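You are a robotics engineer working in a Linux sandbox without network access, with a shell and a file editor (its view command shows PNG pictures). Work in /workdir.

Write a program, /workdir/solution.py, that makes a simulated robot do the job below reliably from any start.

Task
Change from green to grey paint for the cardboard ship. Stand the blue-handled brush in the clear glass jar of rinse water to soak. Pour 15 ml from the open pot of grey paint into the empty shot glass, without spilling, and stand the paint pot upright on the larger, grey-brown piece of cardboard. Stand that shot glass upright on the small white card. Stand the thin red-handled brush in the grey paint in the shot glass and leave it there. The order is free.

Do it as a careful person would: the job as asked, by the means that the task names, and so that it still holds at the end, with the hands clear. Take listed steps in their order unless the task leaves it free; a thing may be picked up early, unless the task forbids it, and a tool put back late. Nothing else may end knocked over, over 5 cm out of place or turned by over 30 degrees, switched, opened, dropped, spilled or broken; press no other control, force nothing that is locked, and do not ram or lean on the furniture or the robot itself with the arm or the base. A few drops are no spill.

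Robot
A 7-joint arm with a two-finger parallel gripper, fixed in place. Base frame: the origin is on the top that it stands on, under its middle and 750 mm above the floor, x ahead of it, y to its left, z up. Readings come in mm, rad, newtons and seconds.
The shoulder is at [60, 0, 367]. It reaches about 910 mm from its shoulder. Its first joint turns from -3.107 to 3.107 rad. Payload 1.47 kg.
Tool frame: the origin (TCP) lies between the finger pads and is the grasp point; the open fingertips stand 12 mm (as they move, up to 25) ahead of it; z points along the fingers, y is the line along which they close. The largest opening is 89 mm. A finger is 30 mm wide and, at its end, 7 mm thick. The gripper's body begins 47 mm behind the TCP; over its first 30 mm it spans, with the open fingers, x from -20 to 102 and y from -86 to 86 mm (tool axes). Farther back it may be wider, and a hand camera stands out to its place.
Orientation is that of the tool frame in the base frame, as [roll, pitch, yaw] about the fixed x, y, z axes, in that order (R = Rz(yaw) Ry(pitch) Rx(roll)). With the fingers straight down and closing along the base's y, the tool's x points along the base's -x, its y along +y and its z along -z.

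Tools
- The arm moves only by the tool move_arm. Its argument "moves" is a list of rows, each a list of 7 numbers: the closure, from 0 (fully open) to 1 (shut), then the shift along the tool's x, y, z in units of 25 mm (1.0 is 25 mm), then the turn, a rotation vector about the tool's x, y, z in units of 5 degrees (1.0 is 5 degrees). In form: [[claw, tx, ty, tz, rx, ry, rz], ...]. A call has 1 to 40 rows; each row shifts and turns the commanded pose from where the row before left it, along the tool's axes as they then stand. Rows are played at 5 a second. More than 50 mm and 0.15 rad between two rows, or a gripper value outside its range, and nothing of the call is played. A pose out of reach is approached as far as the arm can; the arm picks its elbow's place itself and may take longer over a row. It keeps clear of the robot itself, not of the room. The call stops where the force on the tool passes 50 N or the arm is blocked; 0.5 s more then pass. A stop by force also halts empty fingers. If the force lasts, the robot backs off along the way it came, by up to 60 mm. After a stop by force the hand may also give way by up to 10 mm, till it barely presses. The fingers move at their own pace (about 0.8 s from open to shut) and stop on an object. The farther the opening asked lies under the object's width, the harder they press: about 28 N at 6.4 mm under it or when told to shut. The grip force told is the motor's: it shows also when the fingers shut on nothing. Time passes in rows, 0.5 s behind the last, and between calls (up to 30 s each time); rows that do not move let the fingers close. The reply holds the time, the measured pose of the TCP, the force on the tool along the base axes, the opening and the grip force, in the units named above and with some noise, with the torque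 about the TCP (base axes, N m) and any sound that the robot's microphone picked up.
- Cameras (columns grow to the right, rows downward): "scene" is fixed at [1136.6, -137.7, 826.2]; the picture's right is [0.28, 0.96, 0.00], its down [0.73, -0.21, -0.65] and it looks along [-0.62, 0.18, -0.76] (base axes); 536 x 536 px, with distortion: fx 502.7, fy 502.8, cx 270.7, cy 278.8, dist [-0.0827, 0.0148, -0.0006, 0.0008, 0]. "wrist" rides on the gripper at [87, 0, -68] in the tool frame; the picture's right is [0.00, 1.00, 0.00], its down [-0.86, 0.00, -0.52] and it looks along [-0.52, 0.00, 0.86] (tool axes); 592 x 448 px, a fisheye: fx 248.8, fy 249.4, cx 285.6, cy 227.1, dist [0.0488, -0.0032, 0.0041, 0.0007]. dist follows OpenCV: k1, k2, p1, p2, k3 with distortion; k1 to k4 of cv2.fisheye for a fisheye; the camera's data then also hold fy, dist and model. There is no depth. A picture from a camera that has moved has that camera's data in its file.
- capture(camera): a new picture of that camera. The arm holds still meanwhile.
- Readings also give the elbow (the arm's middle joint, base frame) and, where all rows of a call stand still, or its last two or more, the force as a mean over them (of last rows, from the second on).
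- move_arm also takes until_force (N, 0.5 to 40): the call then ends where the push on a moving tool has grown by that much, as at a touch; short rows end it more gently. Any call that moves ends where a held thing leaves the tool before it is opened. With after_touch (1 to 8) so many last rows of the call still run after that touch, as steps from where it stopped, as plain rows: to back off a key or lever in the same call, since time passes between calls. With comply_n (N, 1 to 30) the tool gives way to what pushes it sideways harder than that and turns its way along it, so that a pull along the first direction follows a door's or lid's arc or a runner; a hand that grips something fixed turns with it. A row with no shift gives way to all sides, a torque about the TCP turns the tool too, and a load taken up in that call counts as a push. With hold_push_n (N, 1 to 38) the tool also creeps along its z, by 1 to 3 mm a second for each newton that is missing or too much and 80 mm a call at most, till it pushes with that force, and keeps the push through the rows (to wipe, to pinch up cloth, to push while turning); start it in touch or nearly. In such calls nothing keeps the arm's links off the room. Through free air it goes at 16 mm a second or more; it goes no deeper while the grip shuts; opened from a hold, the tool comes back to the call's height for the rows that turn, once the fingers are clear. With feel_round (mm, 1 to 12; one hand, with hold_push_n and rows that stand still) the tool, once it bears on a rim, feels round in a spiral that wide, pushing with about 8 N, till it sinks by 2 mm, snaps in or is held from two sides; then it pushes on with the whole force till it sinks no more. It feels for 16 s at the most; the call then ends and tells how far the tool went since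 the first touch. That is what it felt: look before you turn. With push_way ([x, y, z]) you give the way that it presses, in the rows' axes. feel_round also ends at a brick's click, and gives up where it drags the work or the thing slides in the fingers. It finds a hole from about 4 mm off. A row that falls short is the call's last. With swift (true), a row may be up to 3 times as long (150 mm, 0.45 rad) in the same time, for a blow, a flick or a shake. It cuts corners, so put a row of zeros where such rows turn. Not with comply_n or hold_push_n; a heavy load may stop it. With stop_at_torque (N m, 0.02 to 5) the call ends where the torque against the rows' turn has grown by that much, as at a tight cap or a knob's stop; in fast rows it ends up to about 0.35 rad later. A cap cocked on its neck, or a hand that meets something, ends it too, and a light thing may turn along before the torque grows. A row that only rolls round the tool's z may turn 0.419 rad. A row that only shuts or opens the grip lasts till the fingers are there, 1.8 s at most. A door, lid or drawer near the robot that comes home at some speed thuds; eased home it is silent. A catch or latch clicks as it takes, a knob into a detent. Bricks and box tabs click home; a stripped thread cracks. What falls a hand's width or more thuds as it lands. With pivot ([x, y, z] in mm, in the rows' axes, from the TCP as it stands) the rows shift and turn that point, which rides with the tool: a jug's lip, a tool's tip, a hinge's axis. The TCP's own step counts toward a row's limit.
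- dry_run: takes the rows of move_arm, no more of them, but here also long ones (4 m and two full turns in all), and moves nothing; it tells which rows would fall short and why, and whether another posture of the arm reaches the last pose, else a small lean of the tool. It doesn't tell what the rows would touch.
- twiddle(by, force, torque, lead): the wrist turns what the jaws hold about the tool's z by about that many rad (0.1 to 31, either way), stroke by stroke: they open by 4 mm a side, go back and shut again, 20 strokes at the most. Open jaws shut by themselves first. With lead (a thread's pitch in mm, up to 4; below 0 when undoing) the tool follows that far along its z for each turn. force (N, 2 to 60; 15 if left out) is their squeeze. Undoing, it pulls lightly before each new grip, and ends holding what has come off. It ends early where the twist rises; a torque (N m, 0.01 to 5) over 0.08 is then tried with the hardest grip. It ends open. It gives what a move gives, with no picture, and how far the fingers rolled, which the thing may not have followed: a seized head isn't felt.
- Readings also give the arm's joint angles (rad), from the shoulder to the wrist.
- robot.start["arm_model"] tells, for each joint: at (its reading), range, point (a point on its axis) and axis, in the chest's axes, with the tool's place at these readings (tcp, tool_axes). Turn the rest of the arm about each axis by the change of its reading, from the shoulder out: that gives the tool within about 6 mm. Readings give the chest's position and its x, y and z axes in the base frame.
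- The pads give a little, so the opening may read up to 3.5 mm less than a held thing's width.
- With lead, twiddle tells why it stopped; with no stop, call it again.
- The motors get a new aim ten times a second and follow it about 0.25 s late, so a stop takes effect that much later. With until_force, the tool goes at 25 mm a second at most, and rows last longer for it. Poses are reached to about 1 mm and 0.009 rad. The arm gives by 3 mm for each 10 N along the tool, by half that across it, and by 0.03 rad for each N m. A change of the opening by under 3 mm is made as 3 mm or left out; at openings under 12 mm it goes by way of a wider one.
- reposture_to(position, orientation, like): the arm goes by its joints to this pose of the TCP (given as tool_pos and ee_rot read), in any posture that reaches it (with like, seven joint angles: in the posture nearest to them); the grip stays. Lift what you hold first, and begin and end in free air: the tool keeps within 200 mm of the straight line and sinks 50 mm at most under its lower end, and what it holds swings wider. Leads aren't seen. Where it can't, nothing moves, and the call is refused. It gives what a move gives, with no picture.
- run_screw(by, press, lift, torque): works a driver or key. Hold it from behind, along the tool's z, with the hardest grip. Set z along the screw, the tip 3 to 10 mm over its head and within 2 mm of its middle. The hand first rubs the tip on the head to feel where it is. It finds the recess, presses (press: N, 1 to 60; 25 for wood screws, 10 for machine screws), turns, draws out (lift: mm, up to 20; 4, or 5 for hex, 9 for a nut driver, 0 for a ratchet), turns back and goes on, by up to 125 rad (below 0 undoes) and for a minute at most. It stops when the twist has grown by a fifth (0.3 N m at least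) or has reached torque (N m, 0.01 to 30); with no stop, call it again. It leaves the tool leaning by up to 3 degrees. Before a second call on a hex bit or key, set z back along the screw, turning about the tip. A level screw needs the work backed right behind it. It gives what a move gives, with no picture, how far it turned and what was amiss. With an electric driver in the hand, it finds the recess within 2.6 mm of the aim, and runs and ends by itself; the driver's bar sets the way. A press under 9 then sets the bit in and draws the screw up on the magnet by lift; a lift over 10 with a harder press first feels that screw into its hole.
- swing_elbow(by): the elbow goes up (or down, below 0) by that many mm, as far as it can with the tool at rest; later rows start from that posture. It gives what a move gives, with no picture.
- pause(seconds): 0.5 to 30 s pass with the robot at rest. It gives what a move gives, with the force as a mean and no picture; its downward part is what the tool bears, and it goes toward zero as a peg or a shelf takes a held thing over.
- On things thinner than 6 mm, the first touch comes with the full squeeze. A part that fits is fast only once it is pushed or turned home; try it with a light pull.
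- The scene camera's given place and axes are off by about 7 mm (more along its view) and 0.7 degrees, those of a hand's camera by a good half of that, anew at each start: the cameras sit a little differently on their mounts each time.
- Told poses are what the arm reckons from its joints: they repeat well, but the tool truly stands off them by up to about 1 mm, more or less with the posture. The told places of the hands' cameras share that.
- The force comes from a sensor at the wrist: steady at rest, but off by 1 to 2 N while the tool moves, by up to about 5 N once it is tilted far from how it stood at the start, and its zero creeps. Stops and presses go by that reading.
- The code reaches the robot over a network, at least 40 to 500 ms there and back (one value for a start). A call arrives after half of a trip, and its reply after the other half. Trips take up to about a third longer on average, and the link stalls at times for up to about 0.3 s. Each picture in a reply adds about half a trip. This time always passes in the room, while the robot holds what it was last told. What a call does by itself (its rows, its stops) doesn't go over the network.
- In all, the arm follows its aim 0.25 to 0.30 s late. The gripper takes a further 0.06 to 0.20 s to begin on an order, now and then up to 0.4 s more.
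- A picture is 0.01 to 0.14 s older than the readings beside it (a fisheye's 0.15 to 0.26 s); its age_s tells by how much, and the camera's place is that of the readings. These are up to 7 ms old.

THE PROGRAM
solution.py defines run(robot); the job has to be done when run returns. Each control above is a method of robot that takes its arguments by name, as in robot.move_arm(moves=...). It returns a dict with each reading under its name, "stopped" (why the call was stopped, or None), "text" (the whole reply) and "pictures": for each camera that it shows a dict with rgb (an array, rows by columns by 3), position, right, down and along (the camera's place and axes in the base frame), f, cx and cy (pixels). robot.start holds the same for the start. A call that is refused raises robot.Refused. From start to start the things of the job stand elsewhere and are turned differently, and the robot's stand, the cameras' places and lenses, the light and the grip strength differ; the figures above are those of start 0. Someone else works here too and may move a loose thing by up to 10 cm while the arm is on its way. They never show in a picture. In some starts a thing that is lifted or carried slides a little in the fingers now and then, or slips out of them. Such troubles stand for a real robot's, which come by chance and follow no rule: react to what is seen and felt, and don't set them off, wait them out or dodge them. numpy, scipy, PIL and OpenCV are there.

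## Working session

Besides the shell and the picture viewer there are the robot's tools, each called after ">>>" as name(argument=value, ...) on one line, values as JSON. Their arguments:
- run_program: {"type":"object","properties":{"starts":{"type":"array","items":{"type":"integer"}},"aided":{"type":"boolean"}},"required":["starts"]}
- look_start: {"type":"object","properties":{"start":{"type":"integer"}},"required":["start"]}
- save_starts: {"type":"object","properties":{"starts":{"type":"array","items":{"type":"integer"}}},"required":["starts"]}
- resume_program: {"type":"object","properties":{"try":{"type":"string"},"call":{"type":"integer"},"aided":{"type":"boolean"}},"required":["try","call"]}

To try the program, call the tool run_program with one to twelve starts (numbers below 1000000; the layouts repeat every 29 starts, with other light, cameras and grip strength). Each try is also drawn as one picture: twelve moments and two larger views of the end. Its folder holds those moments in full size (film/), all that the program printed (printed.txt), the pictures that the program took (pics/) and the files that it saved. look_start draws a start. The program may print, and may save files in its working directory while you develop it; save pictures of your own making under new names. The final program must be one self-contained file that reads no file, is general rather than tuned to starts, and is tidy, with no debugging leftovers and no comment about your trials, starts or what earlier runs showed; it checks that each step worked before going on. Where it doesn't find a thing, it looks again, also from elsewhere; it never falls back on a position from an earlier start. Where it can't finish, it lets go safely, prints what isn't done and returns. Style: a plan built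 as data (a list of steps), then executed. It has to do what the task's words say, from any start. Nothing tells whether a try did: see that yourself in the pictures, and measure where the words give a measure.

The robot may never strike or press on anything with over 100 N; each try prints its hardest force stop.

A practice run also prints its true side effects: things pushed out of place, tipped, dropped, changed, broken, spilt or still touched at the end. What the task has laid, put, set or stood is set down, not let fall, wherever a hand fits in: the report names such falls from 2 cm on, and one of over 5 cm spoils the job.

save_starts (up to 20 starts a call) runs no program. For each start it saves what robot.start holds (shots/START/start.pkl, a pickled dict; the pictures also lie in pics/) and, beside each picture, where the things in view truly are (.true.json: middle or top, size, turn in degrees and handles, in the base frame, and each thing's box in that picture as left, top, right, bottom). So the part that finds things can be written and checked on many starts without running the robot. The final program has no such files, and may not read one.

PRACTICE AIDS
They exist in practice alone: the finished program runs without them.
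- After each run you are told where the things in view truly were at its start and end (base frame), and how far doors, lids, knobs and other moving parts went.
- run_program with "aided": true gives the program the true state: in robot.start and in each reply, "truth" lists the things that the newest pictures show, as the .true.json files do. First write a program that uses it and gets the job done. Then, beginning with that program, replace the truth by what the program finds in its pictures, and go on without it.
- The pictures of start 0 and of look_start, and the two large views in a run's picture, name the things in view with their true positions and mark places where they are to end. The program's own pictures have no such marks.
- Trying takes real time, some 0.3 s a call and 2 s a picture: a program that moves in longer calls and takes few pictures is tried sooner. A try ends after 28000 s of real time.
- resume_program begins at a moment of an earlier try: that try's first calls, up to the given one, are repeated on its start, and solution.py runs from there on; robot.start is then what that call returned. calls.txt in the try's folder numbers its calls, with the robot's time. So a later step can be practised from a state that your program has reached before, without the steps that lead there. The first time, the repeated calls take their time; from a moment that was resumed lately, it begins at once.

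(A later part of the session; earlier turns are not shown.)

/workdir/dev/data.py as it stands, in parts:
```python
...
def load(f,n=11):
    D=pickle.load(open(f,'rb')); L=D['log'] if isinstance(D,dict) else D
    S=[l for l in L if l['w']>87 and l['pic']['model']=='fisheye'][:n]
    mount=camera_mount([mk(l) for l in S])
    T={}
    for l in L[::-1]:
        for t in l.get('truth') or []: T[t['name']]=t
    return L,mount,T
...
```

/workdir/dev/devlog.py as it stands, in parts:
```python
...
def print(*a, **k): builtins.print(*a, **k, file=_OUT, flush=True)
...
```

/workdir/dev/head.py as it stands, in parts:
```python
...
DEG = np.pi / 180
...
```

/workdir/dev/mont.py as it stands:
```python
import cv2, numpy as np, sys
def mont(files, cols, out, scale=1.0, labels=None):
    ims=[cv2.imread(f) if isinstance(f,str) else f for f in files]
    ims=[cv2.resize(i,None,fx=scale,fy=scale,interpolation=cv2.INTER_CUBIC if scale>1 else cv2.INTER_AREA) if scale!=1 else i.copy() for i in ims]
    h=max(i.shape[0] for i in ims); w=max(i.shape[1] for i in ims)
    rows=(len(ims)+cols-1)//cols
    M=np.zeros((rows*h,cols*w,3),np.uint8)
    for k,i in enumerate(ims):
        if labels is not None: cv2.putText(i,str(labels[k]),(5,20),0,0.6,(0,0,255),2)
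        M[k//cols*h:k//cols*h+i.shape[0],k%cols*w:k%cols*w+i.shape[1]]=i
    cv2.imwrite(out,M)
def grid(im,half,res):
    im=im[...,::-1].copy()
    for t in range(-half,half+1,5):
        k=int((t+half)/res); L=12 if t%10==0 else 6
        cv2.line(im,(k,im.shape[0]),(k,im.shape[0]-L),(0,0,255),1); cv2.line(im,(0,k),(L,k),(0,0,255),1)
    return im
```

>>> run_program(starts=[2,4,5,6,7,9,11,13,14,15,16,20], aided=true)

```text
start 2: the program ran to its end; ended at 376 s after 207 calls; force stops 0; side effects: brush round was dropped, not set down; picture: runs/023_start2/film.png
truly, at the start (base frame, mm): flat paint brush middle [528.0, 373.0, 4.0], turned 38.0 degrees; rinse jar middle [585.0, 130.0, 43.0], turned 167.0 degrees; grey paint pot middle [342.0, 373.0, 25.0], turned 177.0 degrees; empty shot glass middle [442.0, 561.0, 25.0], turned -65.0 degrees; cardboard test panel middle [258.0, 251.0, 1.0], turned -26.0 degrees; white name card middle [492.0, 683.0, 1.0], turned 94.0 degrees; round paint brush middle [433.0, 226.0, 3.0], turned 136.0 degrees; red paint pot cap middle [315.0, 18.0, 48.0], turned -135.0 degrees; red paint pot middle [315.0, 18.0, 25.0], turned -135.0 degrees
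truly, at the end (base frame, mm): flat paint brush middle [622.0, 137.0, 112.0], turned -167.0 degrees; rinse jar middle [585.0, 130.0, 43.0], turned 167.0 degrees; grey paint pot middle [258.0, 251.0, 27.0], turned 177.0 degrees; empty shot glass middle [492.0, 686.0, 26.0], turned -87.0 degrees; cardboard test panel middle [258.0, 251.0, 1.0], turned -26.0 degrees; white name card middle [492.0, 683.0, 1.0], turned 94.0 degrees; round paint brush middle [663.0, 582.0, 3.0], turned -136.0 degrees; red paint pot cap middle [315.0, 18.0, 48.0], turned -135.0 degrees; red flag middle [705.0, 374.0, 188.0], turned -140.0 degrees; red paint pot middle [315.0, 18.0, 25.0], turned -135.0 degrees; green paint bottle cap middle [513.0, -67.0, 100.0], turned -135.0 degrees
truly, parts that move: dryer switch slides from 0 (shut) to 22 (open) mm: -0 at the start, -0 to -0 on the way, -0 at the end; glue gun switch slides from 0 (shut) to 12 (open) mm: 0 at the start, 0 to 0 on the way, 0 at the end; hot glue stick in the gun slides from 0 (shut) to 46 (open) mm: 0 at the start, 0 to 0 on the way, 0 at the end; glue gun trigger slides from 0 (shut) to 11 (open) mm: -0 at the start, -0 to -0 on the way, -0 at the end; gun turret turns from 0 (shut) to 70 (open) degrees: 45 at the start, 45 to 45 on the way, 45 at the end
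the arm was stopped (the held thing left the tool; the commanded pose is now the measured one) | the arm stopped short (out of reach) | the arm stopped short (out of reach) | the arm stopped short (out of reach) | the arm stopped short (out of reach) | the arm stopped short (out of reach) | NOT DONE: stand the red brush in the shot glass | NOT DONE: take the hand away
cpu 94 calls 201 pics 57

start 4: the program ran to its end; ended at 324 s after 164 calls; force stops 0; side effects: none; picture: runs/023_start4/film.png
truly, at the start (base frame, mm): flat paint brush middle [537.0, -110.0, 4.0], turned -7.0 degrees; rinse jar middle [212.0, -225.0, 43.0], turned -94.0 degrees; grey paint pot middle [598.0, 95.0, 25.0], turned 167.0 degrees; empty shot glass middle [554.0, 19.0, 25.0], turned -28.0 degrees; cardboard test panel middle [472.0, 109.0, 1.0], turned 172.0 degrees; white name card middle [881.0, 90.0, 1.0], turned 148.0 degrees; round paint brush middle [313.0, -73.0, 3.0], turned -94.0 degrees; red flag middle [662.0, -234.0, 188.0], turned 174.0 degrees; cardboard ship middle [684.0, -235.0, 93.0], turned 174.0 degrees; gun turret middle [768.0, -233.0, 99.0], turned to 45.0 degrees (shut 0.0, open 70.0); shot glass of paint middle [724.0, -129.0, 25.0], turned 180.0 degrees; red paint pot cap middle [135.0, -210.0, 48.0], turned 180.0 degrees
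truly, at the end (base frame, mm): flat paint brush middle [232.0, -257.0, 114.0], turned 128.0 degrees; rinse jar middle [212.0, -225.0, 43.0], turned -94.0 degrees; grey paint pot middle [474.0, 109.0, 27.0], turned -167.0 degrees; empty shot glass middle [881.0, 91.0, 26.0], turned -67.0 degrees; cardboard test panel middle [472.0, 109.0, 1.0], turned 172.0 degrees; white name card middle [881.0, 90.0, 1.0], turned 148.0 degrees; round paint brush middle [921.0, 94.0, 88.0], turned -175.0 degrees; red flag middle [662.0, -234.0, 188.0], turned 174.0 degrees; shot glass of paint middle [724.0, -129.0, 25.0], turned 180.0 degrees; cardboard ship middle [684.0, -235.0, 93.0], turned 174.0 degrees
truly, parts that move: gun turret turns from 0 (shut) to 70 (open) degrees: 45 at the start, 45 to 45 on the way, 45 at the end; dryer switch slides from 0 (shut) to 22 (open) mm: -0 at the start, -0 to -0 on the way, -0 at the end
the arm stopped short (out of reach) | Done, with about 14.5 ml of paint in the shot glass.
cpu 75 calls 164 pics 50

start 5: the program ran to its end; ended at 330 s after 171 calls; force stops 0; side effects: none; picture: runs/023_start5/film.png
truly, at the start (base frame, mm): flat paint brush middle [498.0, 408.0, 4.0], turned -137.0 degrees; rinse jar middle [488.0, 144.0, 43.0], turned -84.0 degrees; grey paint pot middle [419.0, 518.0, 25.0], turned -58.0 degrees; empty shot glass middle [484.0, 581.0, 25.0], turned -28.0 degrees; cardboard test panel middle [206.0, 291.0, 1.0], turned -152.0 degrees; white name card middle [561.0, 632.0, 1.0], turned -83.0 degrees; round paint brush middle [279.0, 150.0, 3.0], turned -102.0 degrees
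truly, at the end (base frame, mm): flat paint brush middle [522.0, 159.0, 113.0], turned -160.0 degrees; rinse jar middle [488.0, 144.0, 43.0], turned -84.0 degrees; grey paint pot middle [208.0, 288.0, 27.0], turned 95.0 degrees; empty shot glass middle [557.0, 632.0, 26.0], turned -96.0 degrees; cardboard test panel middle [206.0, 291.0, 1.0], turned -152.0 degrees; white name card middle [561.0, 632.0, 1.0], turned -83.0 degrees; round paint brush middle [582.0, 665.0, 88.0], turned -128.0 degrees; red flag middle [669.0, 338.0, 188.0], turned -140.0 degrees; red paint pot cap middle [279.0, -18.0, 48.0], turned -135.0 degrees
truly, parts that move: dryer switch slides from 0 (shut) to 22 (open) mm: -0 at the start, -0 to -0 on the way, -0 at the end; glue gun switch slides from 0 (shut) to 12 (open) mm: 0 at the start, 0 to 0 on the way, 0 at the end; hot glue stick in the gun slides from 0 (shut) to 46 (open) mm: 0 at the start, 0 to 0 on the way, 0 at the end; glue gun trigger slides from 0 (shut) to 11 (open) mm: -0 at the start, -0 to -0 on the way, -0 at the end; gun turret turns from 0 (shut) to 70 (open) degrees: 45 at the start, 45 to 45 on the way, 45 at the end
Done, with about 14.5 ml of paint in the shot glass.
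cpu 83 calls 171 pics 45

start 6: the program ran to its end; ended at 366 s after 183 calls; force stops 0; side effects: none; picture: runs/023_start6/film.png
truly, at the start (base frame, mm): flat paint brush middle [530.0, 274.0, 4.0], turned -35.0 degrees; rinse jar middle [465.0, 113.0, 43.0], turned 28.0 degrees; grey paint pot middle [334.0, 494.0, 25.0], turned 174.0 degrees; empty shot glass middle [570.0, 545.0, 25.0], turned 78.0 degrees; cardboard test panel middle [206.0, 340.0, 1.0], turned 144.0 degrees; white name card middle [441.0, 600.0, 1.0], turned -46.0 degrees; round paint brush middle [287.0, 187.0, 3.0], turned -115.0 degrees; red paint pot cap middle [350.0, 53.0, 48.0], turned -135.0 degrees; red paint pot middle [350.0, 53.0, 25.0], turned -135.0 degrees; red flag middle [740.0, 409.0, 188.0], turned -140.0 degrees
truly, at the end (base frame, mm): flat paint brush middle [503.0, 116.0, 112.0], turned -172.0 degrees; rinse jar middle [465.0, 113.0, 43.0], turned 28.0 degrees; grey paint pot middle [201.0, 343.0, 27.0], turned -78.0 degrees; empty shot glass middle [444.0, 602.0, 26.0], turned 78.0 degrees; cardboard test panel middle [206.0, 340.0, 1.0], turned 144.0 degrees; white name card middle [441.0, 600.0, 1.0], turned -46.0 degrees; round paint brush middle [468.0, 635.0, 88.0], turned -124.0 degrees; red paint pot cap middle [350.0, 53.0, 48.0], turned -135.0 degrees; red paint pot middle [350.0, 53.0, 25.0], turned -135.0 degrees
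truly, parts that move: dryer switch slides from 0 (shut) to 22 (open) mm: -0 at the start, -0 to -0 on the way, -0 at the end; hot glue stick in the gun slides from 0 (shut) to 46 (open) mm: 0 at the start, 0 to 0 on the way, 0 at the end; glue gun switch slides from 0 (shut) to 12 (open) mm: 0 at the start, 0 to 0 on the way, 0 at the end; glue gun trigger slides from 0 (shut) to 11 (open) mm: -0 at the start, -0 to -0 on the way, -0 at the end; gun turret turns from 0 (shut) to 70 (open) degrees: 45 at the start, 45 to 45 on the way, 45 at the end; top desk drawer slides from 0 (shut) to 360 (open) mm: 0 at the start, 0 to 0 on the way, 0 at the end
the arm stopped short (stopped in row 4: the held thing left the tool; the commanded pose is now the measured one) | the arm was stopped (the held thing left the tool; the commanded pose is now the measured one) | Done, with about 14.3 ml of paint in the shot glass.
cpu 90 calls 182 pics 50

start 7: the program ran to its end; ended at 365 s after 172 calls; force stops 0; side effects: none; picture: runs/023_start7/film.png
truly, at the start (base frame, mm): flat paint brush middle [476.0, 416.0, 4.0], turned 66.0 degrees; rinse jar middle [469.0, 142.0, 43.0], turned -143.0 degrees; grey paint pot middle [337.0, 517.0, 25.0], turned 50.0 degrees; empty shot glass middle [510.0, 680.0, 25.0], turned 44.0 degrees; cardboard test panel middle [231.0, 383.0, 1.0], turned -98.0 degrees; white name card middle [593.0, 588.0, 1.0], turned 125.0 degrees; round paint brush middle [291.0, 187.0, 3.0], turned -91.0 degrees
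truly, at the end (base frame, mm): flat paint brush middle [503.0, 157.0, 114.0], turned -156.0 degrees; rinse jar middle [469.0, 142.0, 43.0], turned -143.0 degrees; grey paint pot middle [229.0, 384.0, 27.0], turned 119.0 degrees; empty shot glass middle [594.0, 594.0, 26.0], turned 37.0 degrees; cardboard test panel middle [231.0, 383.0, 1.0], turned -98.0 degrees; white name card middle [593.0, 588.0, 1.0], turned 125.0 degrees; round paint brush middle [619.0, 624.0, 88.0], turned -132.0 degrees; red paint pot cap middle [315.0, 18.0, 48.0], turned -135.0 degrees; red flag middle [705.0, 374.0, 188.0], turned -140.0 degrees; red paint pot middle [315.0, 18.0, 25.0], turned -135.0 degrees
truly, parts that move: dryer switch slides from 0 (shut) to 22 (open) mm: -0 at the start, -0 to -0 on the way, -0 at the end; hot glue stick in the gun slides from 0 (shut) to 46 (open) mm: 0 at the start, 0 to 0 on the way, 0 at the end; glue gun trigger slides from 0 (shut) to 11 (open) mm: -0 at the start, -0 to -0 on the way, -0 at the end; glue gun switch slides from 0 (shut) to 12 (open) mm: 0 at the start, 0 to 0 on the way, 0 at the end; gun turret turns from 0 (shut) to 70 (open) degrees: 45 at the start, 45 to 45 on the way, 45 at the end
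Done, with about 14.7 ml of paint in the shot glass.
cpu 81 calls 172 pics 45

start 9: the program ran to its end; ended at 369 s after 169 calls; force stops 0; side effects: none; picture: runs/023_start9/film.png
truly, at the start (base frame, mm): flat paint brush middle [647.0, 83.0, 4.0], turned -168.0 degrees; rinse jar middle [245.0, -173.0, 43.0], turned 167.0 degrees; grey paint pot middle [411.0, -36.0, 25.0], turned -48.0 degrees; empty shot glass middle [511.0, 5.0, 25.0], turned 8.0 degrees; cardboard test panel middle [252.0, 20.0, 1.0], turned 23.0 degrees; white name card middle [889.0, -86.0, 1.0], turned -169.0 degrees; round paint brush middle [382.0, -201.0, 3.0], turned 54.0 degrees; green paint bottle cap middle [215.0, -410.0, 100.0], turned 180.0 degrees; green paint bottle middle [215.0, -410.0, 52.0], turned 180.0 degrees; sponge middle [450.0, -500.0, 16.0]; brush pot middle [125.0, -530.0, 63.0], turned 180.0 degrees; grey paint pot cap middle [150.0, -320.0, 6.0], turned 180.0 degrees; red paint pot cap middle [135.0, -210.0, 48.0], turned 180.0 degrees; red flag middle [662.0, -234.0, 188.0], turned 174.0 degrees; red paint pot middle [135.0, -210.0, 25.0], turned 180.0 degrees
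truly, at the end (base frame, mm): flat paint brush middle [219.0, -200.0, 112.0], turned 47.0 degrees; rinse jar middle [245.0, -173.0, 43.0], turned 167.0 degrees; grey paint pot middle [250.0, 19.0, 27.0], turned 134.0 degrees; empty shot glass middle [889.0, -84.0, 26.0], turned -76.0 degrees; cardboard test panel middle [252.0, 20.0, 1.0], turned 23.0 degrees; white name card middle [889.0, -86.0, 1.0], turned -169.0 degrees; round paint brush middle [884.0, -126.0, 88.0], turned 83.0 degrees; red flag middle [662.0, -234.0, 188.0], turned 174.0 degrees; shot glass of paint middle [724.0, -129.0, 25.0], turned 180.0 degrees; cardboard ship middle [684.0, -235.0, 93.0], turned 174.0 degrees; gun turret middle [768.0, -233.0, 99.0], turned to 45.0 degrees (shut 0.0, open 70.0)
truly, parts that move: gun turret turns from 0 (shut) to 70 (open) degrees: 45 at the start, 45 to 45 on the way, 45 at the end; dryer switch slides from 0 (shut) to 22 (open) mm: -0 at the start, -0 to -0 on the way, -0 at the end
the arm stopped short (out of reach) | Done, with about 14.9 ml of paint in the shot glass.
cpu 81 calls 169 pics 49

start 11: the program ran to its end; ended at 246 s after 140 calls; force stops 2, the hardest at 50 N; side effects: none; picture: runs/023_start11/film.png
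truly, at the start (base frame, mm): flat paint brush middle [792.0, 33.0, 4.0], turned -86.0 degrees; rinse jar middle [657.0, -409.0, 43.0], turned 177.0 degrees; grey paint pot middle [638.0, -9.0, 25.0], turned 10.0 degrees; empty shot glass middle [912.0, 47.0, 25.0], turned 132.0 degrees; cardboard test panel middle [359.0, 107.0, 1.0], turned -133.0 degrees; white name card middle [706.0, 102.0, 1.0], turned -65.0 degrees; round paint brush middle [449.0, -290.0, 3.0], turned -104.0 degrees; green paint bottle cap middle [365.0, -410.0, 100.0], turned 180.0 degrees; red paint pot cap middle [285.0, -210.0, 48.0], turned 180.0 degrees; red paint pot middle [285.0, -210.0, 25.0], turned 180.0 degrees; green paint bottle middle [365.0, -410.0, 52.0], turned 180.0 degrees; grey paint pot cap middle [300.0, -320.0, 6.0], turned -180.0 degrees
truly, at the end (base frame, mm): flat paint brush middle [792.0, 33.0, 4.0], turned -86.0 degrees; rinse jar middle [657.0, -409.0, 43.0], turned 177.0 degrees; grey paint pot middle [639.0, -9.0, 25.0], turned -60.0 degrees; empty shot glass middle [5.0, -540.0, 25.0], turned 83.0 degrees; cardboard test panel middle [359.0, 107.0, 1.0], turned -133.0 degrees; white name card middle [706.0, 102.0, 1.0], turned -65.0 degrees; round paint brush middle [449.0, -290.0, 3.0], turned -104.0 degrees; red paint pot cap middle [285.0, -210.0, 48.0], turned 180.0 degrees; red paint pot middle [285.0, -210.0, 25.0], turned 180.0 degrees
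truly, parts that move: dryer switch slides from 0 (shut) to 22 (open) mm: -0 at the start, -0 to -0 on the way, -0 at the end; gun turret turns from 0 (shut) to 70 (open) degrees: 45 at the start, 45 to 45 on the way, 45 at the end; glue gun switch slides from 0 (shut) to 12 (open) mm: 0 at the start, 0 to 0 on the way, 0 at the end; hot glue stick in the gun slides from 0 (shut) to 46 (open) mm: 0 at the start, 0 to 0 on the way, 0 at the end
the arm stopped short (out of reach) | the arm was stopped (the force on the tool passed its limit at 50 N (the readings are from after the stop); the commanded pose is now the measured one) | the shot glass has moved | the arm was stopped (the force on the tool passed its limit at 50 N (the readings are from after the stop); the commanded pose is now the measured one) | NOT DONE: pour 15 ml of grey paint into the shot glass | NOT DONE: stand the paint pot on the cardboard | NOT DONE: stand the shot glass on the white card | NOT DONE: stand the blue brush in the rinse jar | NOT DONE: stand the red brush in the shot glass | NOT DONE: take the hand away
cpu 59 calls 136 pics 36

start 13: the program ran to its end; ended at 319 s after 155 calls; force stops 0; side effects: none; picture: runs/023_start13/film.png
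truly, at the start (base frame, mm): flat paint brush middle [588.0, 14.0, 4.0], turned 79.0 degrees; rinse jar middle [322.0, -289.0, 43.0], turned 141.0 degrees; grey paint pot middle [493.0, 18.0, 25.0], turned 114.0 degrees; empty shot glass middle [678.0, 86.0, 25.0], turned -138.0 degrees; cardboard test panel middle [302.0, 72.0, 1.0], turned 155.0 degrees; white name card middle [803.0, 115.0, 1.0], turned 66.0 degrees; round paint brush middle [240.0, -81.0, 3.0], turned -142.0 degrees; red flag middle [662.0, -234.0, 188.0], turned 174.0 degrees
truly, at the end (base frame, mm): flat paint brush middle [346.0, -317.0, 113.0], turned 132.0 degrees; rinse jar middle [322.0, -289.0, 43.0], turned 141.0 degrees; grey paint pot middle [303.0, 72.0, 27.0], turned -31.0 degrees; empty shot glass middle [803.0, 112.0, 26.0], turned -137.0 degrees; cardboard test panel middle [302.0, 72.0, 1.0], turned 155.0 degrees; white name card middle [803.0, 115.0, 1.0], turned 66.0 degrees; round paint brush middle [844.0, 117.0, 88.0], turned -172.0 degrees; red flag middle [662.0, -234.0, 188.0], turned 174.0 degrees; shot glass of paint middle [724.0, -129.0, 25.0], turned 180.0 degrees
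truly, parts that move: dryer switch slides from 0 (shut) to 22 (open) mm: -0 at the start, -0 to -0 on the way, -0 at the end; gun turret turns from 0 (shut) to 70 (open) degrees: 45 at the start, 45 to 45 on the way, 45 at the end
the fingers did not close on the blue brush | Done, with about 15.1 ml of paint in the shot glass.
cpu 77 calls 155 pics 43

start 14: the program ran to its end; ended at 305 s after 134 calls; force stops 0; side effects: none; picture: runs/023_start14/film.png
truly, at the start (base frame, mm): flat paint brush middle [402.0, 480.0, 4.0], turned -38.0 degrees; rinse jar middle [540.0, -54.0, 43.0], turned -75.0 degrees; grey paint pot middle [356.0, 409.0, 25.0], turned 128.0 degrees; empty shot glass middle [292.0, 470.0, 25.0], turned 146.0 degrees; cardboard test panel middle [203.0, 322.0, 1.0], turned -82.0 degrees; white name card middle [463.0, 629.0, 1.0], turned 55.0 degrees; round paint brush middle [385.0, 81.0, 3.0], turned -133.0 degrees
truly, at the end (base frame, mm): flat paint brush middle [577.0, -59.0, 113.0], turned 172.0 degrees; rinse jar middle [540.0, -54.0, 43.0], turned -75.0 degrees; grey paint pot middle [205.0, 320.0, 27.0], turned 113.0 degrees; empty shot glass middle [462.0, 630.0, 26.0], turned 125.0 degrees; cardboard test panel middle [203.0, 322.0, 1.0], turned -82.0 degrees; white name card middle [463.0, 629.0, 1.0], turned 55.0 degrees; round paint brush middle [485.0, 665.0, 88.0], turned -123.0 degrees; red flag middle [634.0, 303.0, 188.0], turned -140.0 degrees; shot glass of paint middle [603.0, 420.0, 25.0], turned -135.0 degrees
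truly, parts that move: gun turret turns from 0 (shut) to 70 (open) degrees: 45 at the start, 45 to 45 on the way, 45 at the end; dryer switch slides from 0 (shut) to 22 (open) mm: -0 at the start, -0 to -0 on the way, -0 at the end; glue gun switch slides from 0 (shut) to 12 (open) mm: 0 at the start, 0 to 0 on the way, 0 at the end; glue gun trigger slides from 0 (shut) to 11 (open) mm: -0 at the start, -0 to -0 on the way, -0 at the end
Done, with about 14.3 ml of paint in the shot glass.
cpu 72 calls 133 pics 40

start 15: the program ran to its end; ended at 276 s after 134 calls; force stops 0; side effects: none; picture: runs/023_start15/film.png
truly, at the start (base frame, mm): flat paint brush middle [391.0, 308.0, 4.0], turned -150.0 degrees; rinse jar middle [518.0, 191.0, 43.0], turned 122.0 degrees; grey paint pot middle [363.0, 510.0, 25.0], turned 146.0 degrees; empty shot glass middle [287.0, 434.0, 25.0], turned -10.0 degrees; cardboard test panel middle [163.0, 320.0, 1.0], turned 142.0 degrees; white name card middle [534.0, 577.0, 1.0], turned 101.0 degrees; round paint brush middle [403.0, 85.0, 3.0], turned -11.0 degrees
truly, at the end (base frame, mm): flat paint brush middle [553.0, 203.0, 112.0], turned -161.0 degrees; rinse jar middle [518.0, 191.0, 43.0], turned 122.0 degrees; grey paint pot middle [164.0, 318.0, 27.0], turned -144.0 degrees; empty shot glass middle [534.0, 579.0, 26.0], turned -39.0 degrees; cardboard test panel middle [163.0, 320.0, 1.0], turned 142.0 degrees; white name card middle [534.0, 577.0, 1.0], turned 101.0 degrees; round paint brush middle [560.0, 609.0, 88.0], turned -129.0 degrees; red paint pot cap middle [315.0, 18.0, 48.0], turned -135.0 degrees; red flag middle [705.0, 374.0, 188.0], turned -140.0 degrees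; red paint pot middle [315.0, 18.0, 25.0], turned -135.0 degrees
truly, parts that move: dryer switch slides from 0 (shut) to 22 (open) mm: -0 at the start, -0 to -0 on the way, -0 at the end; hot glue stick in the gun slides from 0 (shut) to 46 (open) mm: 0 at the start, 0 to 0 on the way, 0 at the end; glue gun switch slides from 0 (shut) to 12 (open) mm: 0 at the start, 0 to 0 on the way, 0 at the end; glue gun trigger slides from 0 (shut) to 11 (open) mm: -0 at the start, -0 to -0 on the way, -0 at the end; gun turret turns from 0 (shut) to 70 (open) degrees: 45 at the start, 45 to 45 on the way, 45 at the end
Done, with about 14.7 ml of paint in the shot glass.
cpu 74 calls 133 pics 40

start 16: the program ran to its end; ended at 307 s after 145 calls; force stops 0; side effects: none; picture: runs/023_start16/film.png
truly, at the start (base frame, mm): flat paint brush middle [637.0, -110.0, 4.0], turned -7.0 degrees; rinse jar middle [368.0, -327.0, 43.0], turned -2.0 degrees; grey paint pot middle [680.0, -6.0, 25.0], turned -142.0 degrees; empty shot glass middle [612.0, 91.0, 25.0], turned 77.0 degrees; cardboard test panel middle [380.0, 50.0, 1.0], turned 166.0 degrees; white name card middle [879.0, 74.0, 1.0], turned 60.0 degrees; round paint brush middle [513.0, 31.0, 3.0], turned -105.0 degrees; red paint pot cap middle [235.0, -210.0, 48.0], turned 180.0 degrees; green paint bottle cap middle [315.0, -410.0, 100.0], turned 180.0 degrees; red paint pot middle [235.0, -210.0, 25.0], turned 180.0 degrees; red flag middle [762.0, -234.0, 188.0], turned 174.0 degrees; green paint bottle middle [315.0, -410.0, 52.0], turned 180.0 degrees; grey paint pot cap middle [250.0, -320.0, 6.0], turned -180.0 degrees
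truly, at the end (base frame, mm): flat paint brush middle [391.0, -357.0, 113.0], turned 131.0 degrees; rinse jar middle [368.0, -327.0, 43.0], turned -2.0 degrees; grey paint pot middle [379.0, 52.0, 27.0], turned -45.0 degrees; empty shot glass middle [885.0, 79.0, 26.0], turned 35.0 degrees; cardboard test panel middle [380.0, 50.0, 1.0], turned 166.0 degrees; white name card middle [879.0, 74.0, 1.0], turned 60.0 degrees; round paint brush middle [925.0, 82.0, 88.0], turned -176.0 degrees; red flag middle [762.0, -234.0, 188.0], turned 174.0 degrees; red paint pot cap middle [235.0, -210.0, 48.0], turned 180.0 degrees
truly, parts that move: dryer switch slides from 0 (shut) to 22 (open) mm: -0 at the start, -0 to -0 on the way, -0 at the end; gun turret turns from 0 (shut) to 70 (open) degrees: 45 at the start, 45 to 45 on the way, 45 at the end
the fingers did not close on the blue brush | Done, with about 14.5 ml of paint in the shot glass.
cpu 81 calls 145 pics 42

start 20: the program ran to its end; ended at 339 s after 168 calls; force stops 0; side effects: none; picture: runs/023_start20/film.png
truly, at the start (base frame, mm): flat paint brush middle [453.0, -3.0, 4.0], turned -94.0 degrees; rinse jar middle [352.0, 4.0, 43.0], turned -86.0 degrees; grey paint pot middle [533.0, 132.0, 25.0], turned -17.0 degrees; empty shot glass middle [393.0, -153.0, 25.0], turned -77.0 degrees; cardboard test panel middle [222.0, 122.0, 1.0], turned 18.0 degrees; white name card middle [869.0, 8.0, 1.0], turned -18.0 degrees; round paint brush middle [310.0, -271.0, 3.0], turned 100.0 degrees
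truly, at the end (base frame, mm): flat paint brush middle [391.0, 4.0, 115.0], turned 178.0 degrees; rinse jar middle [352.0, 4.0, 43.0], turned -86.0 degrees; grey paint pot middle [222.0, 123.0, 27.0], turned -178.0 degrees; empty shot glass middle [869.0, 11.0, 26.0], turned -108.0 degrees; cardboard test panel middle [222.0, 122.0, 1.0], turned 18.0 degrees; white name card middle [869.0, 8.0, 1.0], turned -18.0 degrees; round paint brush middle [874.0, -30.0, 88.0], turned 97.0 degrees; red flag middle [662.0, -234.0, 188.0], turned 174.0 degrees; shot glass of paint middle [724.0, -129.0, 25.0], turned 180.0 degrees; cardboard ship middle [684.0, -235.0, 93.0], turned 174.0 degrees
truly, parts that move: dryer switch slides from 0 (shut) to 22 (open) mm: -0 at the start, -0 to -0 on the way, -0 at the end; gun turret turns from 0 (shut) to 70 (open) degrees: 45 at the start, 45 to 45 on the way, 45 at the end
the grey paint pot has slid in the fingers | Done, with about 16.2 ml of paint in the shot glass.
cpu 83 calls 168 pics 46
```

```bash
cd /workdir && cut -c1-190 runs/023_start11/dev.txt; cd dev; python t_trace.py 023_start11 | cut -c1-220 | head -14
```

```text
find the things on the desk
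  the arm stopped short (out of reach)
  scores [0.69, 0.53, 0.39, 0.49, 0.72, np.float64(0.83), np.float64(0.81)]
pour 15 ml of grey paint into the shot glass
  way 27 32 [ 0.1  1.  -0.   1.6  0.  -0.4  0. ] route 100 3 0 0.06
  spot shot glass 0.87 2.3 err [1.2 1.6]
  spot shot glass 0.87 1.1 err [0.3 1. ]
  grip 41.6 [ 0.3 -0.3  0.5] inhand [-1.3  0.2 -0.9] tilt 0 vs 0 14
  seat [-0.9  0.   1.5] 0.31 41.6 inhand [ 0.3  0.3 -2.6] tilt 0 vs 0
  way 4 35 [-2.4  0.7  0.   1.9 -1.9 -1.   0.6] route 380 12 2   refused it found no way there; nothing moved
  refused it found no way there; nothing moved
  refused it found no way there; nothing moved
0.06
  seat [-0.6  0.   1.2] 0.35 41.6 inhand [-0.1 -0.1 -2.5] tilt 0 vs 0
  touch True [ 0.   0.2 -1.5] inhand [-0.1 -0.3 -2.5] tilt 0 vs 0
  spot shot glass 0.74 0.7 err [ 1.4 -1. ]
  way 1 67 [-0.6  0.7  0.   2.2 -1.4 -0.7  0.4] route 300 9 0 0.02
  spot grey paint pot 0.53 0.7 err [2.6 0.2]
  spot grey paint pot 0.69 1.1 err [1.8 0.9]
  grip 43.6 [0.1 0.2 0.3] inhand [-1.8  0.2 -1.3] tilt 0 vs 0 0
  seat [-0.3  0.  -0.6] 0.33 43.6 inhand [-1.   0.5 -0.6] tilt 0 vs 0
  way 8 32 [-2.1  0.6  0.   2.   1.   1.  -2.4] route 380 429 13   refused it found no way there; nothing moved
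  [stop] 101 the force on the tool passed its limit at 50 N (the readings are from after the stop); the commanded pose is now the measured one
  the arm was stopped (the force on the tool passed its limit at 50 N (the readings are from after the stop); the commanded pose is now the measured one)
  way 8 40 [-1.3  0.5 -0.   2.2 -1.3  0.8  2.4] route 300 9 0 0.04
  seat [ 0.3  0.  -0.6] 0.28 43.6 inhand [-1.2  0.9 -0.8] tilt 0 vs 0
  spot shot glass 0.83 0.5 err [ 1.6 -0.6]
  seat [ 0.3  0.  -0.9] 0.25 43.6 inhand [-0.8  0.8  0.1] tilt 35 vs 35
  spot shot glass 0.44 0.3 err [ 1.5 -0.9]
  poured 50 0.0 0.05
  seat [-0.3  0.  -0.6] 0.22 43.6 inhand [-0.2  1.1 -0.5] tilt 35 vs 35
  spot shot glass 0.43 1.7 err [-0.2 -0.5]
  poured 60.0 0.0 0.05
  seat [ 0.   0.  -0.9] 0.23 43.6 inhand [-0.3  0.9 -0.1] tilt 35 vs 35
  spot shot glass 0.37 0.6 err [-0.3  0.1]
  poured 70.0 7.0 0.26
  seat [ 0.   0.  -0.9] 0.24 43.6 inhand [-0.6  0.1 -0. ] tilt 35 vs 35
  spot shot glass 0.3 1.0 err [ 0.3 -0.7]
  poured 76.0 12.2 0.24
  seat [ 0.3  0.  -0.6] 0.24 43.6 inhand [-1.7  1.  -0.5] tilt 35 vs 35
  spot shot glass 0.26 8.6 err [-7.8 -4.1]
  the shot glass has moved
  way 13 26 [-2.1  1.   0.   1.2  0.6  1.5 -2.4] route 140 5 1   [stop] 122 the force on the tool passed its limit at 50 N (the readings are from after the stop); the commanded pose is now t
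  the arm was stopped (the force on the tool passed its limit at 50 N (the readings are from after the stop); the commanded pose is now the measured one)
  way 1 66 [ 0.3  0.4 -0.1  2.3 -1.8  0.6  2.5] route 340 10 0 0.01
  touch True [0.5 0.2 0.7] inhand [-1.   0.9  0. ] tilt 0 vs 0
  way 16 99 [ 0.2 -0.2 -0.   2.4 -0.1  0.9  0.7] route 100 3 0 0.01
NOT DONE: pour 15 ml of grey paint into the shot glass
NOT DONE: stand the paint pot on the cardboard
NOT DONE: stand the shot glass on the white card
NOT DONE: stand the blue brush in the rinse jar
NOT DONE: stand the red brush in the shot glass
NOT DONE: take the hand away
== 023_start11
   stop 101 171.1 the force on the tool passed its limit at 50 N (the readings are from after the stop); the commanded pose is n
   stop 122 220.5 the force on the tool passed its limit at 50 N (the readings are from after the stop); the commanded pose is n
```

```bash
cd /workdir && sed -n '/stand the red brush/,$p' runs/023_start2/dev.txt | cut -c1-170; cd dev; python t_trace.py 023_start2/ | cut -c1-220 | head; python t_trace.py 023_start2 | cut -c1-220 | head -20; python t_trace.py 023_start6 | cut -c1-220 | head -20
```

```text
stand the red brush in the shot glass
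  way 3 31 [0.5 0.2 0.  2.4 0.  0.6 1.3] route 100 3 0 0.01
  spot red brush 0.97 3.4 err [ 2.7 -1.5]
  touch True [-0.1  0.5  0.2] 23.5
  grip 5.9 [ 0.9 -0.3 -0.2] inhand [-3.9 -0.1 -0.2] tilt 0 vs 0 0
  seat [-2.  -1.8 -2.3] 0.24 5.9 inhand [-2.4 -0.5 -0.3] tilt 0 vs 1
  way 2 42 [ 0.7  1.1  0.   1.8 -0.4 -1.1  0.1] route 220 7 0   [stop] 142 the held thing left the tool; the commanded pose is now the measured one
  the arm was stopped (the held thing left the tool; the commanded pose is now the measured one)
  way 15 99 [ 0.6  0.1  0.1  2.5 -0.3  0.5  1.5] route 100 3 0 0.04
  spot red brush 0.0 0.0 err [-222.3 -361.5]
  way 15 78 [ 0.8  0.1  0.1  2.5 -0.3  0.5  1.5] route 100 3 0 0.08
  spot red brush 0.0 0.0 err [-222.3 -361.5]
  way 15 99 [ 0.4  0.1  0.1  2.5 -0.3  0.5  1.5] route 100 3 0 0.11
  spot red brush 0.0 0.0 err [-222.3 -361.5]
  way 16 99 [ 0.7 -0.3 -0.   2.5 -0.2  1.   1.4] route 100 3 0 0.04
  spot red brush 0.69 651.2 err [2.5 3. ]
  way 1017 60 [ 0.8  1.5  0.   0.1 -0.   1.7 -0. ] route 100 3 0   refused it found no way there; nothing moved
  the arm stopped short (out of reach)
  way 1032 60 [ 0.8  1.5  0.   0.1 -0.   1.7 -0. ] route 100 3 0   refused it found no way there; nothing moved
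  the arm stopped short (out of reach)
  way 1047 60 [ 0.8  1.5  0.   0.1 -0.   1.7 -0. ] route 100 3 0   refused it found no way there; nothing moved
  the arm stopped short (out of reach)
  way 1062 60 [ 0.8  1.5  0.   0.1 -0.   1.7 -0. ] route 100 3 0   refused it found no way there; nothing moved
  the arm stopped short (out of reach)
  way 1077 60 [ 0.8  1.5  0.   0.1 -0.   1.7 -0. ] route 100 3 0   refused it found no way there; nothing moved
  the arm stopped short (out of reach)
  way 13 99 [ 0.8 -0.3  0.   2.4  0.   0.8  0. ] route 100 3 0 0.01
NOT DONE: stand the red brush in the shot glass
NOT DONE: take the hand away
== 023_start2
   slide 81 165.8 reposture_to grey paint pot [-3.2 -0.1  4. ] -> [-5.8  0.2  3.6] w 42.3 z 180.6 tilt 1
   slide 141 287.5 reposture_to round paint brush [-9.9 -0.1 21.8] -> [-9.9 -0.  24.1] w 5.9 z 220.1 tilt 6
   stop 142 290.6 the held thing left the tool; the commanded pose is now the measured one
   moved 142 290.6 reposture_to round paint brush [433. 227. 196.] 135.0 -> [663. 582.   3.] -136.0 tilt 0 d 465.0 tcp [440. 220. 220.] 26.0 -> [575. 497. 211.] 306.0 last seen 141 w 0.0
== 023_start20
   slide 42 87.2 reposture_to grey paint pot [-4.1  0.1  2.9] -> [-6.8 -0.1  1.1] w 42.4 z 220.6 tilt 2
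   slide 52 116.1 move_arm grey paint pot [-6.8 -0.1  1.1] -> [-10.9  -0.1   1.3] w 42.4 z 92.2 tilt 27
   slide 63 137.4 move_arm grey paint pot [-10.9  -0.1   1.3] -> [-13.3  -0.8   1.7] w 42.4 z 37.6 tilt 11
   slide 83 174.4 move_arm grey paint pot [-4.1 -0.7  3. ] -> [-2.2  0.3  4.2] w 42.4 z 93.5 tilt 41
   slide 89 189.0 reposture_to grey paint pot [-2.2  0.3  4.2] -> [-8.8 -0.4  0.9] w 42.4 z 179.9 tilt 3
   slide 114 236.4 move_arm empty shot glass [-8.5 -0.2 12.6] -> [-8.6 -2.5 11.8] w 41.2 z 113.6 tilt 3
== 023_start6
   slide 62 118.4 reposture_to grey paint pot [-5.1  0.4  2.1] -> [-9.8  0.3  2.1] w 42.4 z 130.4 tilt 5
   slide 69 138.3 move_arm grey paint pot [-9.8  0.3  2.1] -> [-9.3  0.1  4.6] w 42.4 z 92.2 tilt 31
   slide 79 167.3 reposture_to grey paint pot [-9.3  0.1  4.6] -> [-10.9   0.6   3.2] w 42.4 z 179.0 tilt 7
   stop 138 284.6 stopped in row 4: the held thing left the tool; the commanded pose is now the measured one
   stop 154 313.9 the held thing left the tool; the commanded pose is now the measured one
   moved 154 313.9 reposture_to round paint brush [289. 186. 198.] -115.0 -> [304. 226.   3.] -118.0 tilt 1 d 200.0 tcp [292. 192. 220.] 23.0 -> [316. 268. 212.] 87.0 last seen 153 w 0.0
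```

```bash
cd /workdir/dev && cat > t_bslide.py <<'E'
from data import *
for f in sorted(glob.glob('/workdir/runs/0[12]*/log.pkl')):
    D=pickle.load(open(f,'rb'))
    if 'trace' not in D: continue
    rel=None; t0=None; out=[]; dist=0; lastp=None
    for t in D['trace']:
        if t['tool_pos'] is None: continue
        p=np.array(t['tool_pos']); R=Rotation.from_euler('xyz',t['ee_rot']).as_matrix(); w=t['gripper_width']
        if t['stopped'] and 'left the tool' in t['stopped'] and rel is not None: out.append(f"LEFT t{t['clock']-t0:.1f} d{dist:.0f} z{p[2]:.0f} {t['name'][:4]}")
        if not 3<w<10:
            if out: print(f.split('/')[-2],nm[:5],'|',' | '.join(out))
            rel=None; out=[]; continue
        B=[x for x in t['truth'] or [] if 'paint brush' in x['name'] and np.linalg.norm(np.array(x['centre'])-p)<90]
        if rel is not None: dist+=np.linalg.norm(p-lastp)
        lastp=p
        if not B: continue
        x=B[0]; nm=x['name']; r=(np.array(x['centre'])-p)@R
        tl=x['tilt']*DEG; 
        ax=[np.array([np.cos(x['yaw']*DEG)*np.cos(tl),np.sin(x['yaw']*DEG)*np.cos(tl),s*np.sin(tl)])@R for s in (1,-1)]
        a=min(ax,key=lambda v:abs(v[1])+0.3*abs(v[2])); ang=np.arctan(a[2]/a[0])/DEG
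        depth=r[2]-r[0]*a[2]/a[0]
        cur=np.array([r[0],depth,ang])
        if rel is None: rel=cur; t0=t['clock']; dist=0
        elif (np.abs(cur-rel)>(2.5,1.8,4)).any():
            out.append(f"t{t['clock']-t0:.1f} d{dist:.0f} {t['name'][:4]} {(cur-rel).round(0)} g{(-R[2])[[0,2]].round(1)}"); rel=cur
E
python t_bslide.py | cut -c1-260
```

```text
013_start4 flat  | t7.4 d277 repo [-0.  2. -4.] g[-0.5  0.9] | t8.9 d313 repo [ 1. -2.  4.] g[-0.6  0.8] | t28.5 d1020 repo [-0. -5.  8.] g[0.9 0.3] | t30.0 d1026 repo [ 0.  3. -6.] g[1.  0.1]
015_start0 flat  | t14.6 d436 repo [ 0. -2. -3.] g[-1.   0.1]
015_start1 flat  | t29.6 d1187 move [ 1. -2. -3.] g[-0.9  0.3]
015_start3 flat  | t9.2 d377 repo [2. 2. 2.] g[-0.2  1. ] | t19.3 d712 move [-1. -2. -3.] g[-1.   0.1]
015_start3 round | LEFT t13.5 d923 z244 repo
015_start5 round | t5.1 d412 repo [-0.  6. 20.] g[0.2 1. ] | t6.9 d656 repo [  0.  -6. -21.] g[-0.2  1. ]
015_start6 flat  | t12.3 d687 repo [-3. -3. -5.] g[-0.8  0.6]
018_start0 flat  | t27.3 d625 move [-0. -2. -5.] g[-0.9  0.2]
020_start1 flat  | t9.4 d529 repo [  2.  -6. -20.] g[-0.4  0.6] | t16.0 d775 move [-1.  5. 20.] g[-1.   0.3]
020_start1 round | t8.7 d560 repo [ -0.  -3. -17.] g[-0.3  0.8] | t11.6 d781 repo [ 1.  2. 16.] g[-1.   0.2]
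020_start10 flat  | t6.2 d373 repo [-2. -1. -8.] g[-0.5  0.7] | t8.1 d429 repo [-1.  1.  9.] g[-1.   0.2]
020_start18 flat  | t7.6 d224 repo [-1.  2.  6.] g[0.3 0.9] | t10.3 d340 repo [ -2. -10. -31.] g[-0.3  0.7] | t13.0 d434 repo [ 0.  8. 25.] g[-1.   0.2]
020_start18 round | t12.6 d523 repo [ 0. -1.  5.] g[0.1 1. ] | t15.7 d813 repo [ 1.  1. -5.] g[0.6 0.8]
020_start22 flat  | t6.9 d323 repo [-1. -3. -9.] g[-0.5  0.8] | t8.9 d408 repo [1. 2. 8.] g[-1.   0.2]
020_start22 round | t1.6 d24 move [ 0. 97.  0.] g[-0.  1.] | t5.6 d233 repo [ -1. 135.   0.] g[-0.  1.] | t11.0 d623 move [    0. -1880.   -99.] g[-1.   0.2] | t23.5 d922 move [ -0. -10.  -8.] g[-0.9  0.4]
020_start24 flat  | t22.4 d752 move [ 0. -0. -5.] g[-0.9  0.2]
020_start24 round | t1.5 d26 move [-0. -3. -2.] g[0. 1.] | LEFT t3.6 d26 z63 repo
020_start24 round | t8.0 d455 repo [   0. -107.  -91.] g[0. 1.] | t9.3 d662 repo [ 0. 23.  9.] g[-0.3  0.9] | t11.4 d1030 repo [-2. 43. 35.] g[-0.9  0.4] | t23.6 d1344 move [ 0. -2. -3.] g[-0.8  0.6]
020_start26 flat  | t8.7 d588 repo [ 0. -1. -6.] g[-0.8  0.6] | t12.9 d875 move [-1.  1.  5.] g[-1.   0.2]
021_start10 flat  | t6.7 d376 repo [ 0.  0. -6.] g[-0.5  0.7] | t8.6 d432 repo [-1.  1.  8.] g[-1.   0.2] | t24.1 d801 move [-0. -2. -6.] g[-0.9  0.3]
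021_start10 round | LEFT t5.2 d25 z180 repo
021_start10 round | t15.4 d420 repo [-0. -6. 24.] g[0.2 1. ] | t16.8 d559 repo [  -0.   31. -127.] g[-0.1  0.9] | t19.9 d941 repo [ -1. -20.  57.] g[-0.9  0.4]
021_start12 flat  | t23.4 d595 move [-1. -1. -7.] g[-0.9  0.2]
021_start12 round | t8.3 d598 repo [-0. -4. -4.] g[-0.5  0.8] | t10.4 d796 repo [-1.  4.  4.] g[-1.   0.2]
021_start24 flat  | t6.4 d342 repo [-0. -2. -5.] g[-0.6  0.7] | t7.9 d390 repo [-0.  2.  5.] g[-1.   0.2] | t23.2 d753 move [ 0. -2. -6.] g[-0.9  0.2]
021_start24 round | t8.2 d602 repo [-0. -4. -3.] g[-0.5  0.8] | t10.3 d785 repo [-2.  4.  4.] g[-1.   0.2] | t14.6 d1032 move [ 1. -4. -3.] g[-1.   0.1]
021_start26 flat  | t9.1 d589 repo [-4. -0. -5.] g[-0.8  0.6] | t13.3 d874 move [1. 2. 6.] g[-1.   0.2] | t29.9 d1324 move [-1. -2. -5.] g[-0.9  0.3]
021_start26 round | t5.1 d76 repo [-0. -3. -1.] g[0. 1.] | t8.1 d195 repo [-1.  4.  1.] g[0. 1.] | t9.6 d275 repo [ 0. -4. -1.] g[0. 1.] | t12.0 d599 repo [ -0. -87. -60.] g[-0.3  0.9] | t15.0 d874 repo [-0.  4.  4.] g[-1.   0.2] | t24.4 d1175 move [0. 5. 5.] 
021_start3 flat  | t6.0 d167 repo [ 1. -4. -7.] g[-0.2  1. ] | t10.3 d299 repo [0. 4. 6.] g[-1.   0.2]
021_start8 flat  | t23.3 d908 move [-2. -1. -6.] g[-0.9  0.2]
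021_start8 round | t4.6 d155 repo [ 12. -13. -44.] g[0. 1.] | t10.2 d926 repo [ 1. 62. 63.] g[-1.   0.2] | t49.5 d2392 move [ -0. -63. -64.] g[-1.   0.2] | t57.1 d2466 move [-3. -0.  0.] g[-1.   0.2] | t66.0 d2866 repo [-2. 68. 64.] g[-1.   0.2] | t70.0 d3125 
022_start19 flat  | t8.8 d246 repo [ -1.  -7. -26.] g[-0.1  0.7] | t11.4 d307 repo [-0.  7. 28.] g[-1.   0.2] | t25.3 d632 move [-0.  2.  5.] g[-0.9 -0.1]
022_start19 round | t11.2 d958 repo [ 3. -0.  1.] g[0.6 0.8] | t24.6 d1168 move [ 1. -2.  5.] g[0.9 0.2]
022_start21 flat  | t8.8 d346 repo [ -0.  -6. -20.] g[-0.4  0.6] | t11.2 d535 repo [-0.  6. 20.] g[-1.   0.2] | t25.5 d882 move [-0. -2. -5.] g[-0.9  0.3]
022_start23 flat  | t11.7 d476 move [-1.  2.  6.] g[-1.  -0.1] | t16.6 d558 move [ 0. -1. -5.] g[-1.  0.] | t26.6 d759 repo [ 0. -1. -4.] g[-0.7  0.6] | t29.3 d909 repo [-0.  2.  9.] g[0. 1.] | t30.6 d1065 repo [ 0. -3. -8.] g[-0.  1.]
022_start23 round | t8.4 d624 repo [ -1.  -2. -11.] g[-0.5  0.7] | t10.9 d905 repo [ 0.  2. 11.] g[-1.   0.2]
022_start25 flat  | t13.4 d481 move [-3. -0. -1.] g[-1.   0.1]
022_start27 flat  | t33.7 d970 repo [-0. -3. -7.] g[-0.9  0.3] | t34.8 d1029 repo [-1. -1. -5.] g[-0.7  0.4] | t36.0 d1084 repo [-0. -3. -9.] g[-0.4  0.6] | t37.1 d1101 repo [ 0. -3. -9.] g[-0.1  0.7] | t39.3 d1125 repo [-0. 14. 43.] g[0.2 0.9] | t40.9 d1192 r
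022_start27 round | t8.2 d573 repo [ 1. -3. -8.] g[-0.5  0.8] | t10.2 d790 repo [-1.  1.  7.] g[-1.   0.2]
022_start8 flat  | t6.2 d275 repo [-3.  1. -1.] g[-0.  1.] | t23.2 d909 move [-0. -3. -6.] g[-0.9  0.2]
022_start8 round | t4.9 d113 repo [ 3. 14. 16.] g[0.2 1. ] | t6.4 d233 repo [2. 6. 4.] g[0.2 1. ] | t8.4 d558 repo [ -0. -18. -45.] g[-0.4  0.9] | t11.1 d849 repo [ 1. 10. 22.] g[-0.9  0.4] | t17.9 d1298 repo [ -0. -11. -24.] g[-0.6  0.7] | t20.1 d1674 repo [ 
023_start13 flat  | t22.3 d705 move [ 1. -1. -7.] g[-0.9  0.2]
023_start14 flat  | t14.8 d974 move [-3.  2.  1.] g[-1.   0.2] | t31.1 d1430 move [-0. -1. -4.] g[-0.9  0.3]
023_start15 flat  | t6.9 d387 repo [ 0. -0. -6.] g[-0.8  0.6]
023_start15 round | t8.7 d596 move [  1.  -4. -22.] g[-0.2  0.8] | t10.9 d833 repo [ 1.  4. 22.] g[-1.   0.2]
023_start16 flat  | t22.0 d842 move [-1. -1. -6.] g[-0.9  0.2]
023_start2 flat  | t6.8 d274 repo [  1.  -4. -16.] g[-0.5  0.6] | t10.3 d478 move [-2.  5. 18.] g[-1.   0.2]
023_start2 round | t4.5 d195 repo [-0.  1. -6.] g[-0.  1.] | LEFT t7.6 d195 z211 repo
023_start20 round | t5.6 d259 repo [ 0. -1. -4.] g[-0.1  1. ] | t9.3 d723 repo [0. 1. 7.] g[-1.   0.2]
023_start4 round | t8.8 d563 repo [-0. -2. -9.] g[-0.4  0.8] | t11.9 d781 repo [-1.  1.  9.] g[-1.   0.2]
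023_start5 flat  | t5.3 d163 repo [  0.  -5. -21.] g[-0.1  0.9] | t6.9 d209 repo [-0.  2.  6.] g[-0.5  0.7] | t8.7 d256 repo [ 1.  3. 13.] g[-1.   0.2] | t22.0 d590 move [-0. -2. -7.] g[-0.9  0.2]
023_start6 flat  | t8.5 d206 repo [  0. -11. -36.] g[-0.   0.7] | t11.1 d266 repo [-0. 10. 36.] g[-1.   0.2] | t24.6 d603 move [ 0. -1. -6.] g[-0.9  0.2]
023_start6 round | LEFT t1.7 d0 z49 move
023_start6 round | LEFT t5.6 d195 z212 repo
023_start7 flat  | t12.1 d465 move [-3. -1. -5.] g[-1.   0.1]
023_start9 flat  | t6.6 d211 repo [1. 2. 6.] g[0.2 1. ] | t9.0 d373 repo [ -1.  -6. -27.] g[-0.3  0.7] | t11.4 d532 repo [-1.  4. 20.] g[-1.   0.2]
023_start9 round | t24.1 d908 move [-1. -1. -5.] g[-0.9  0.2]
```

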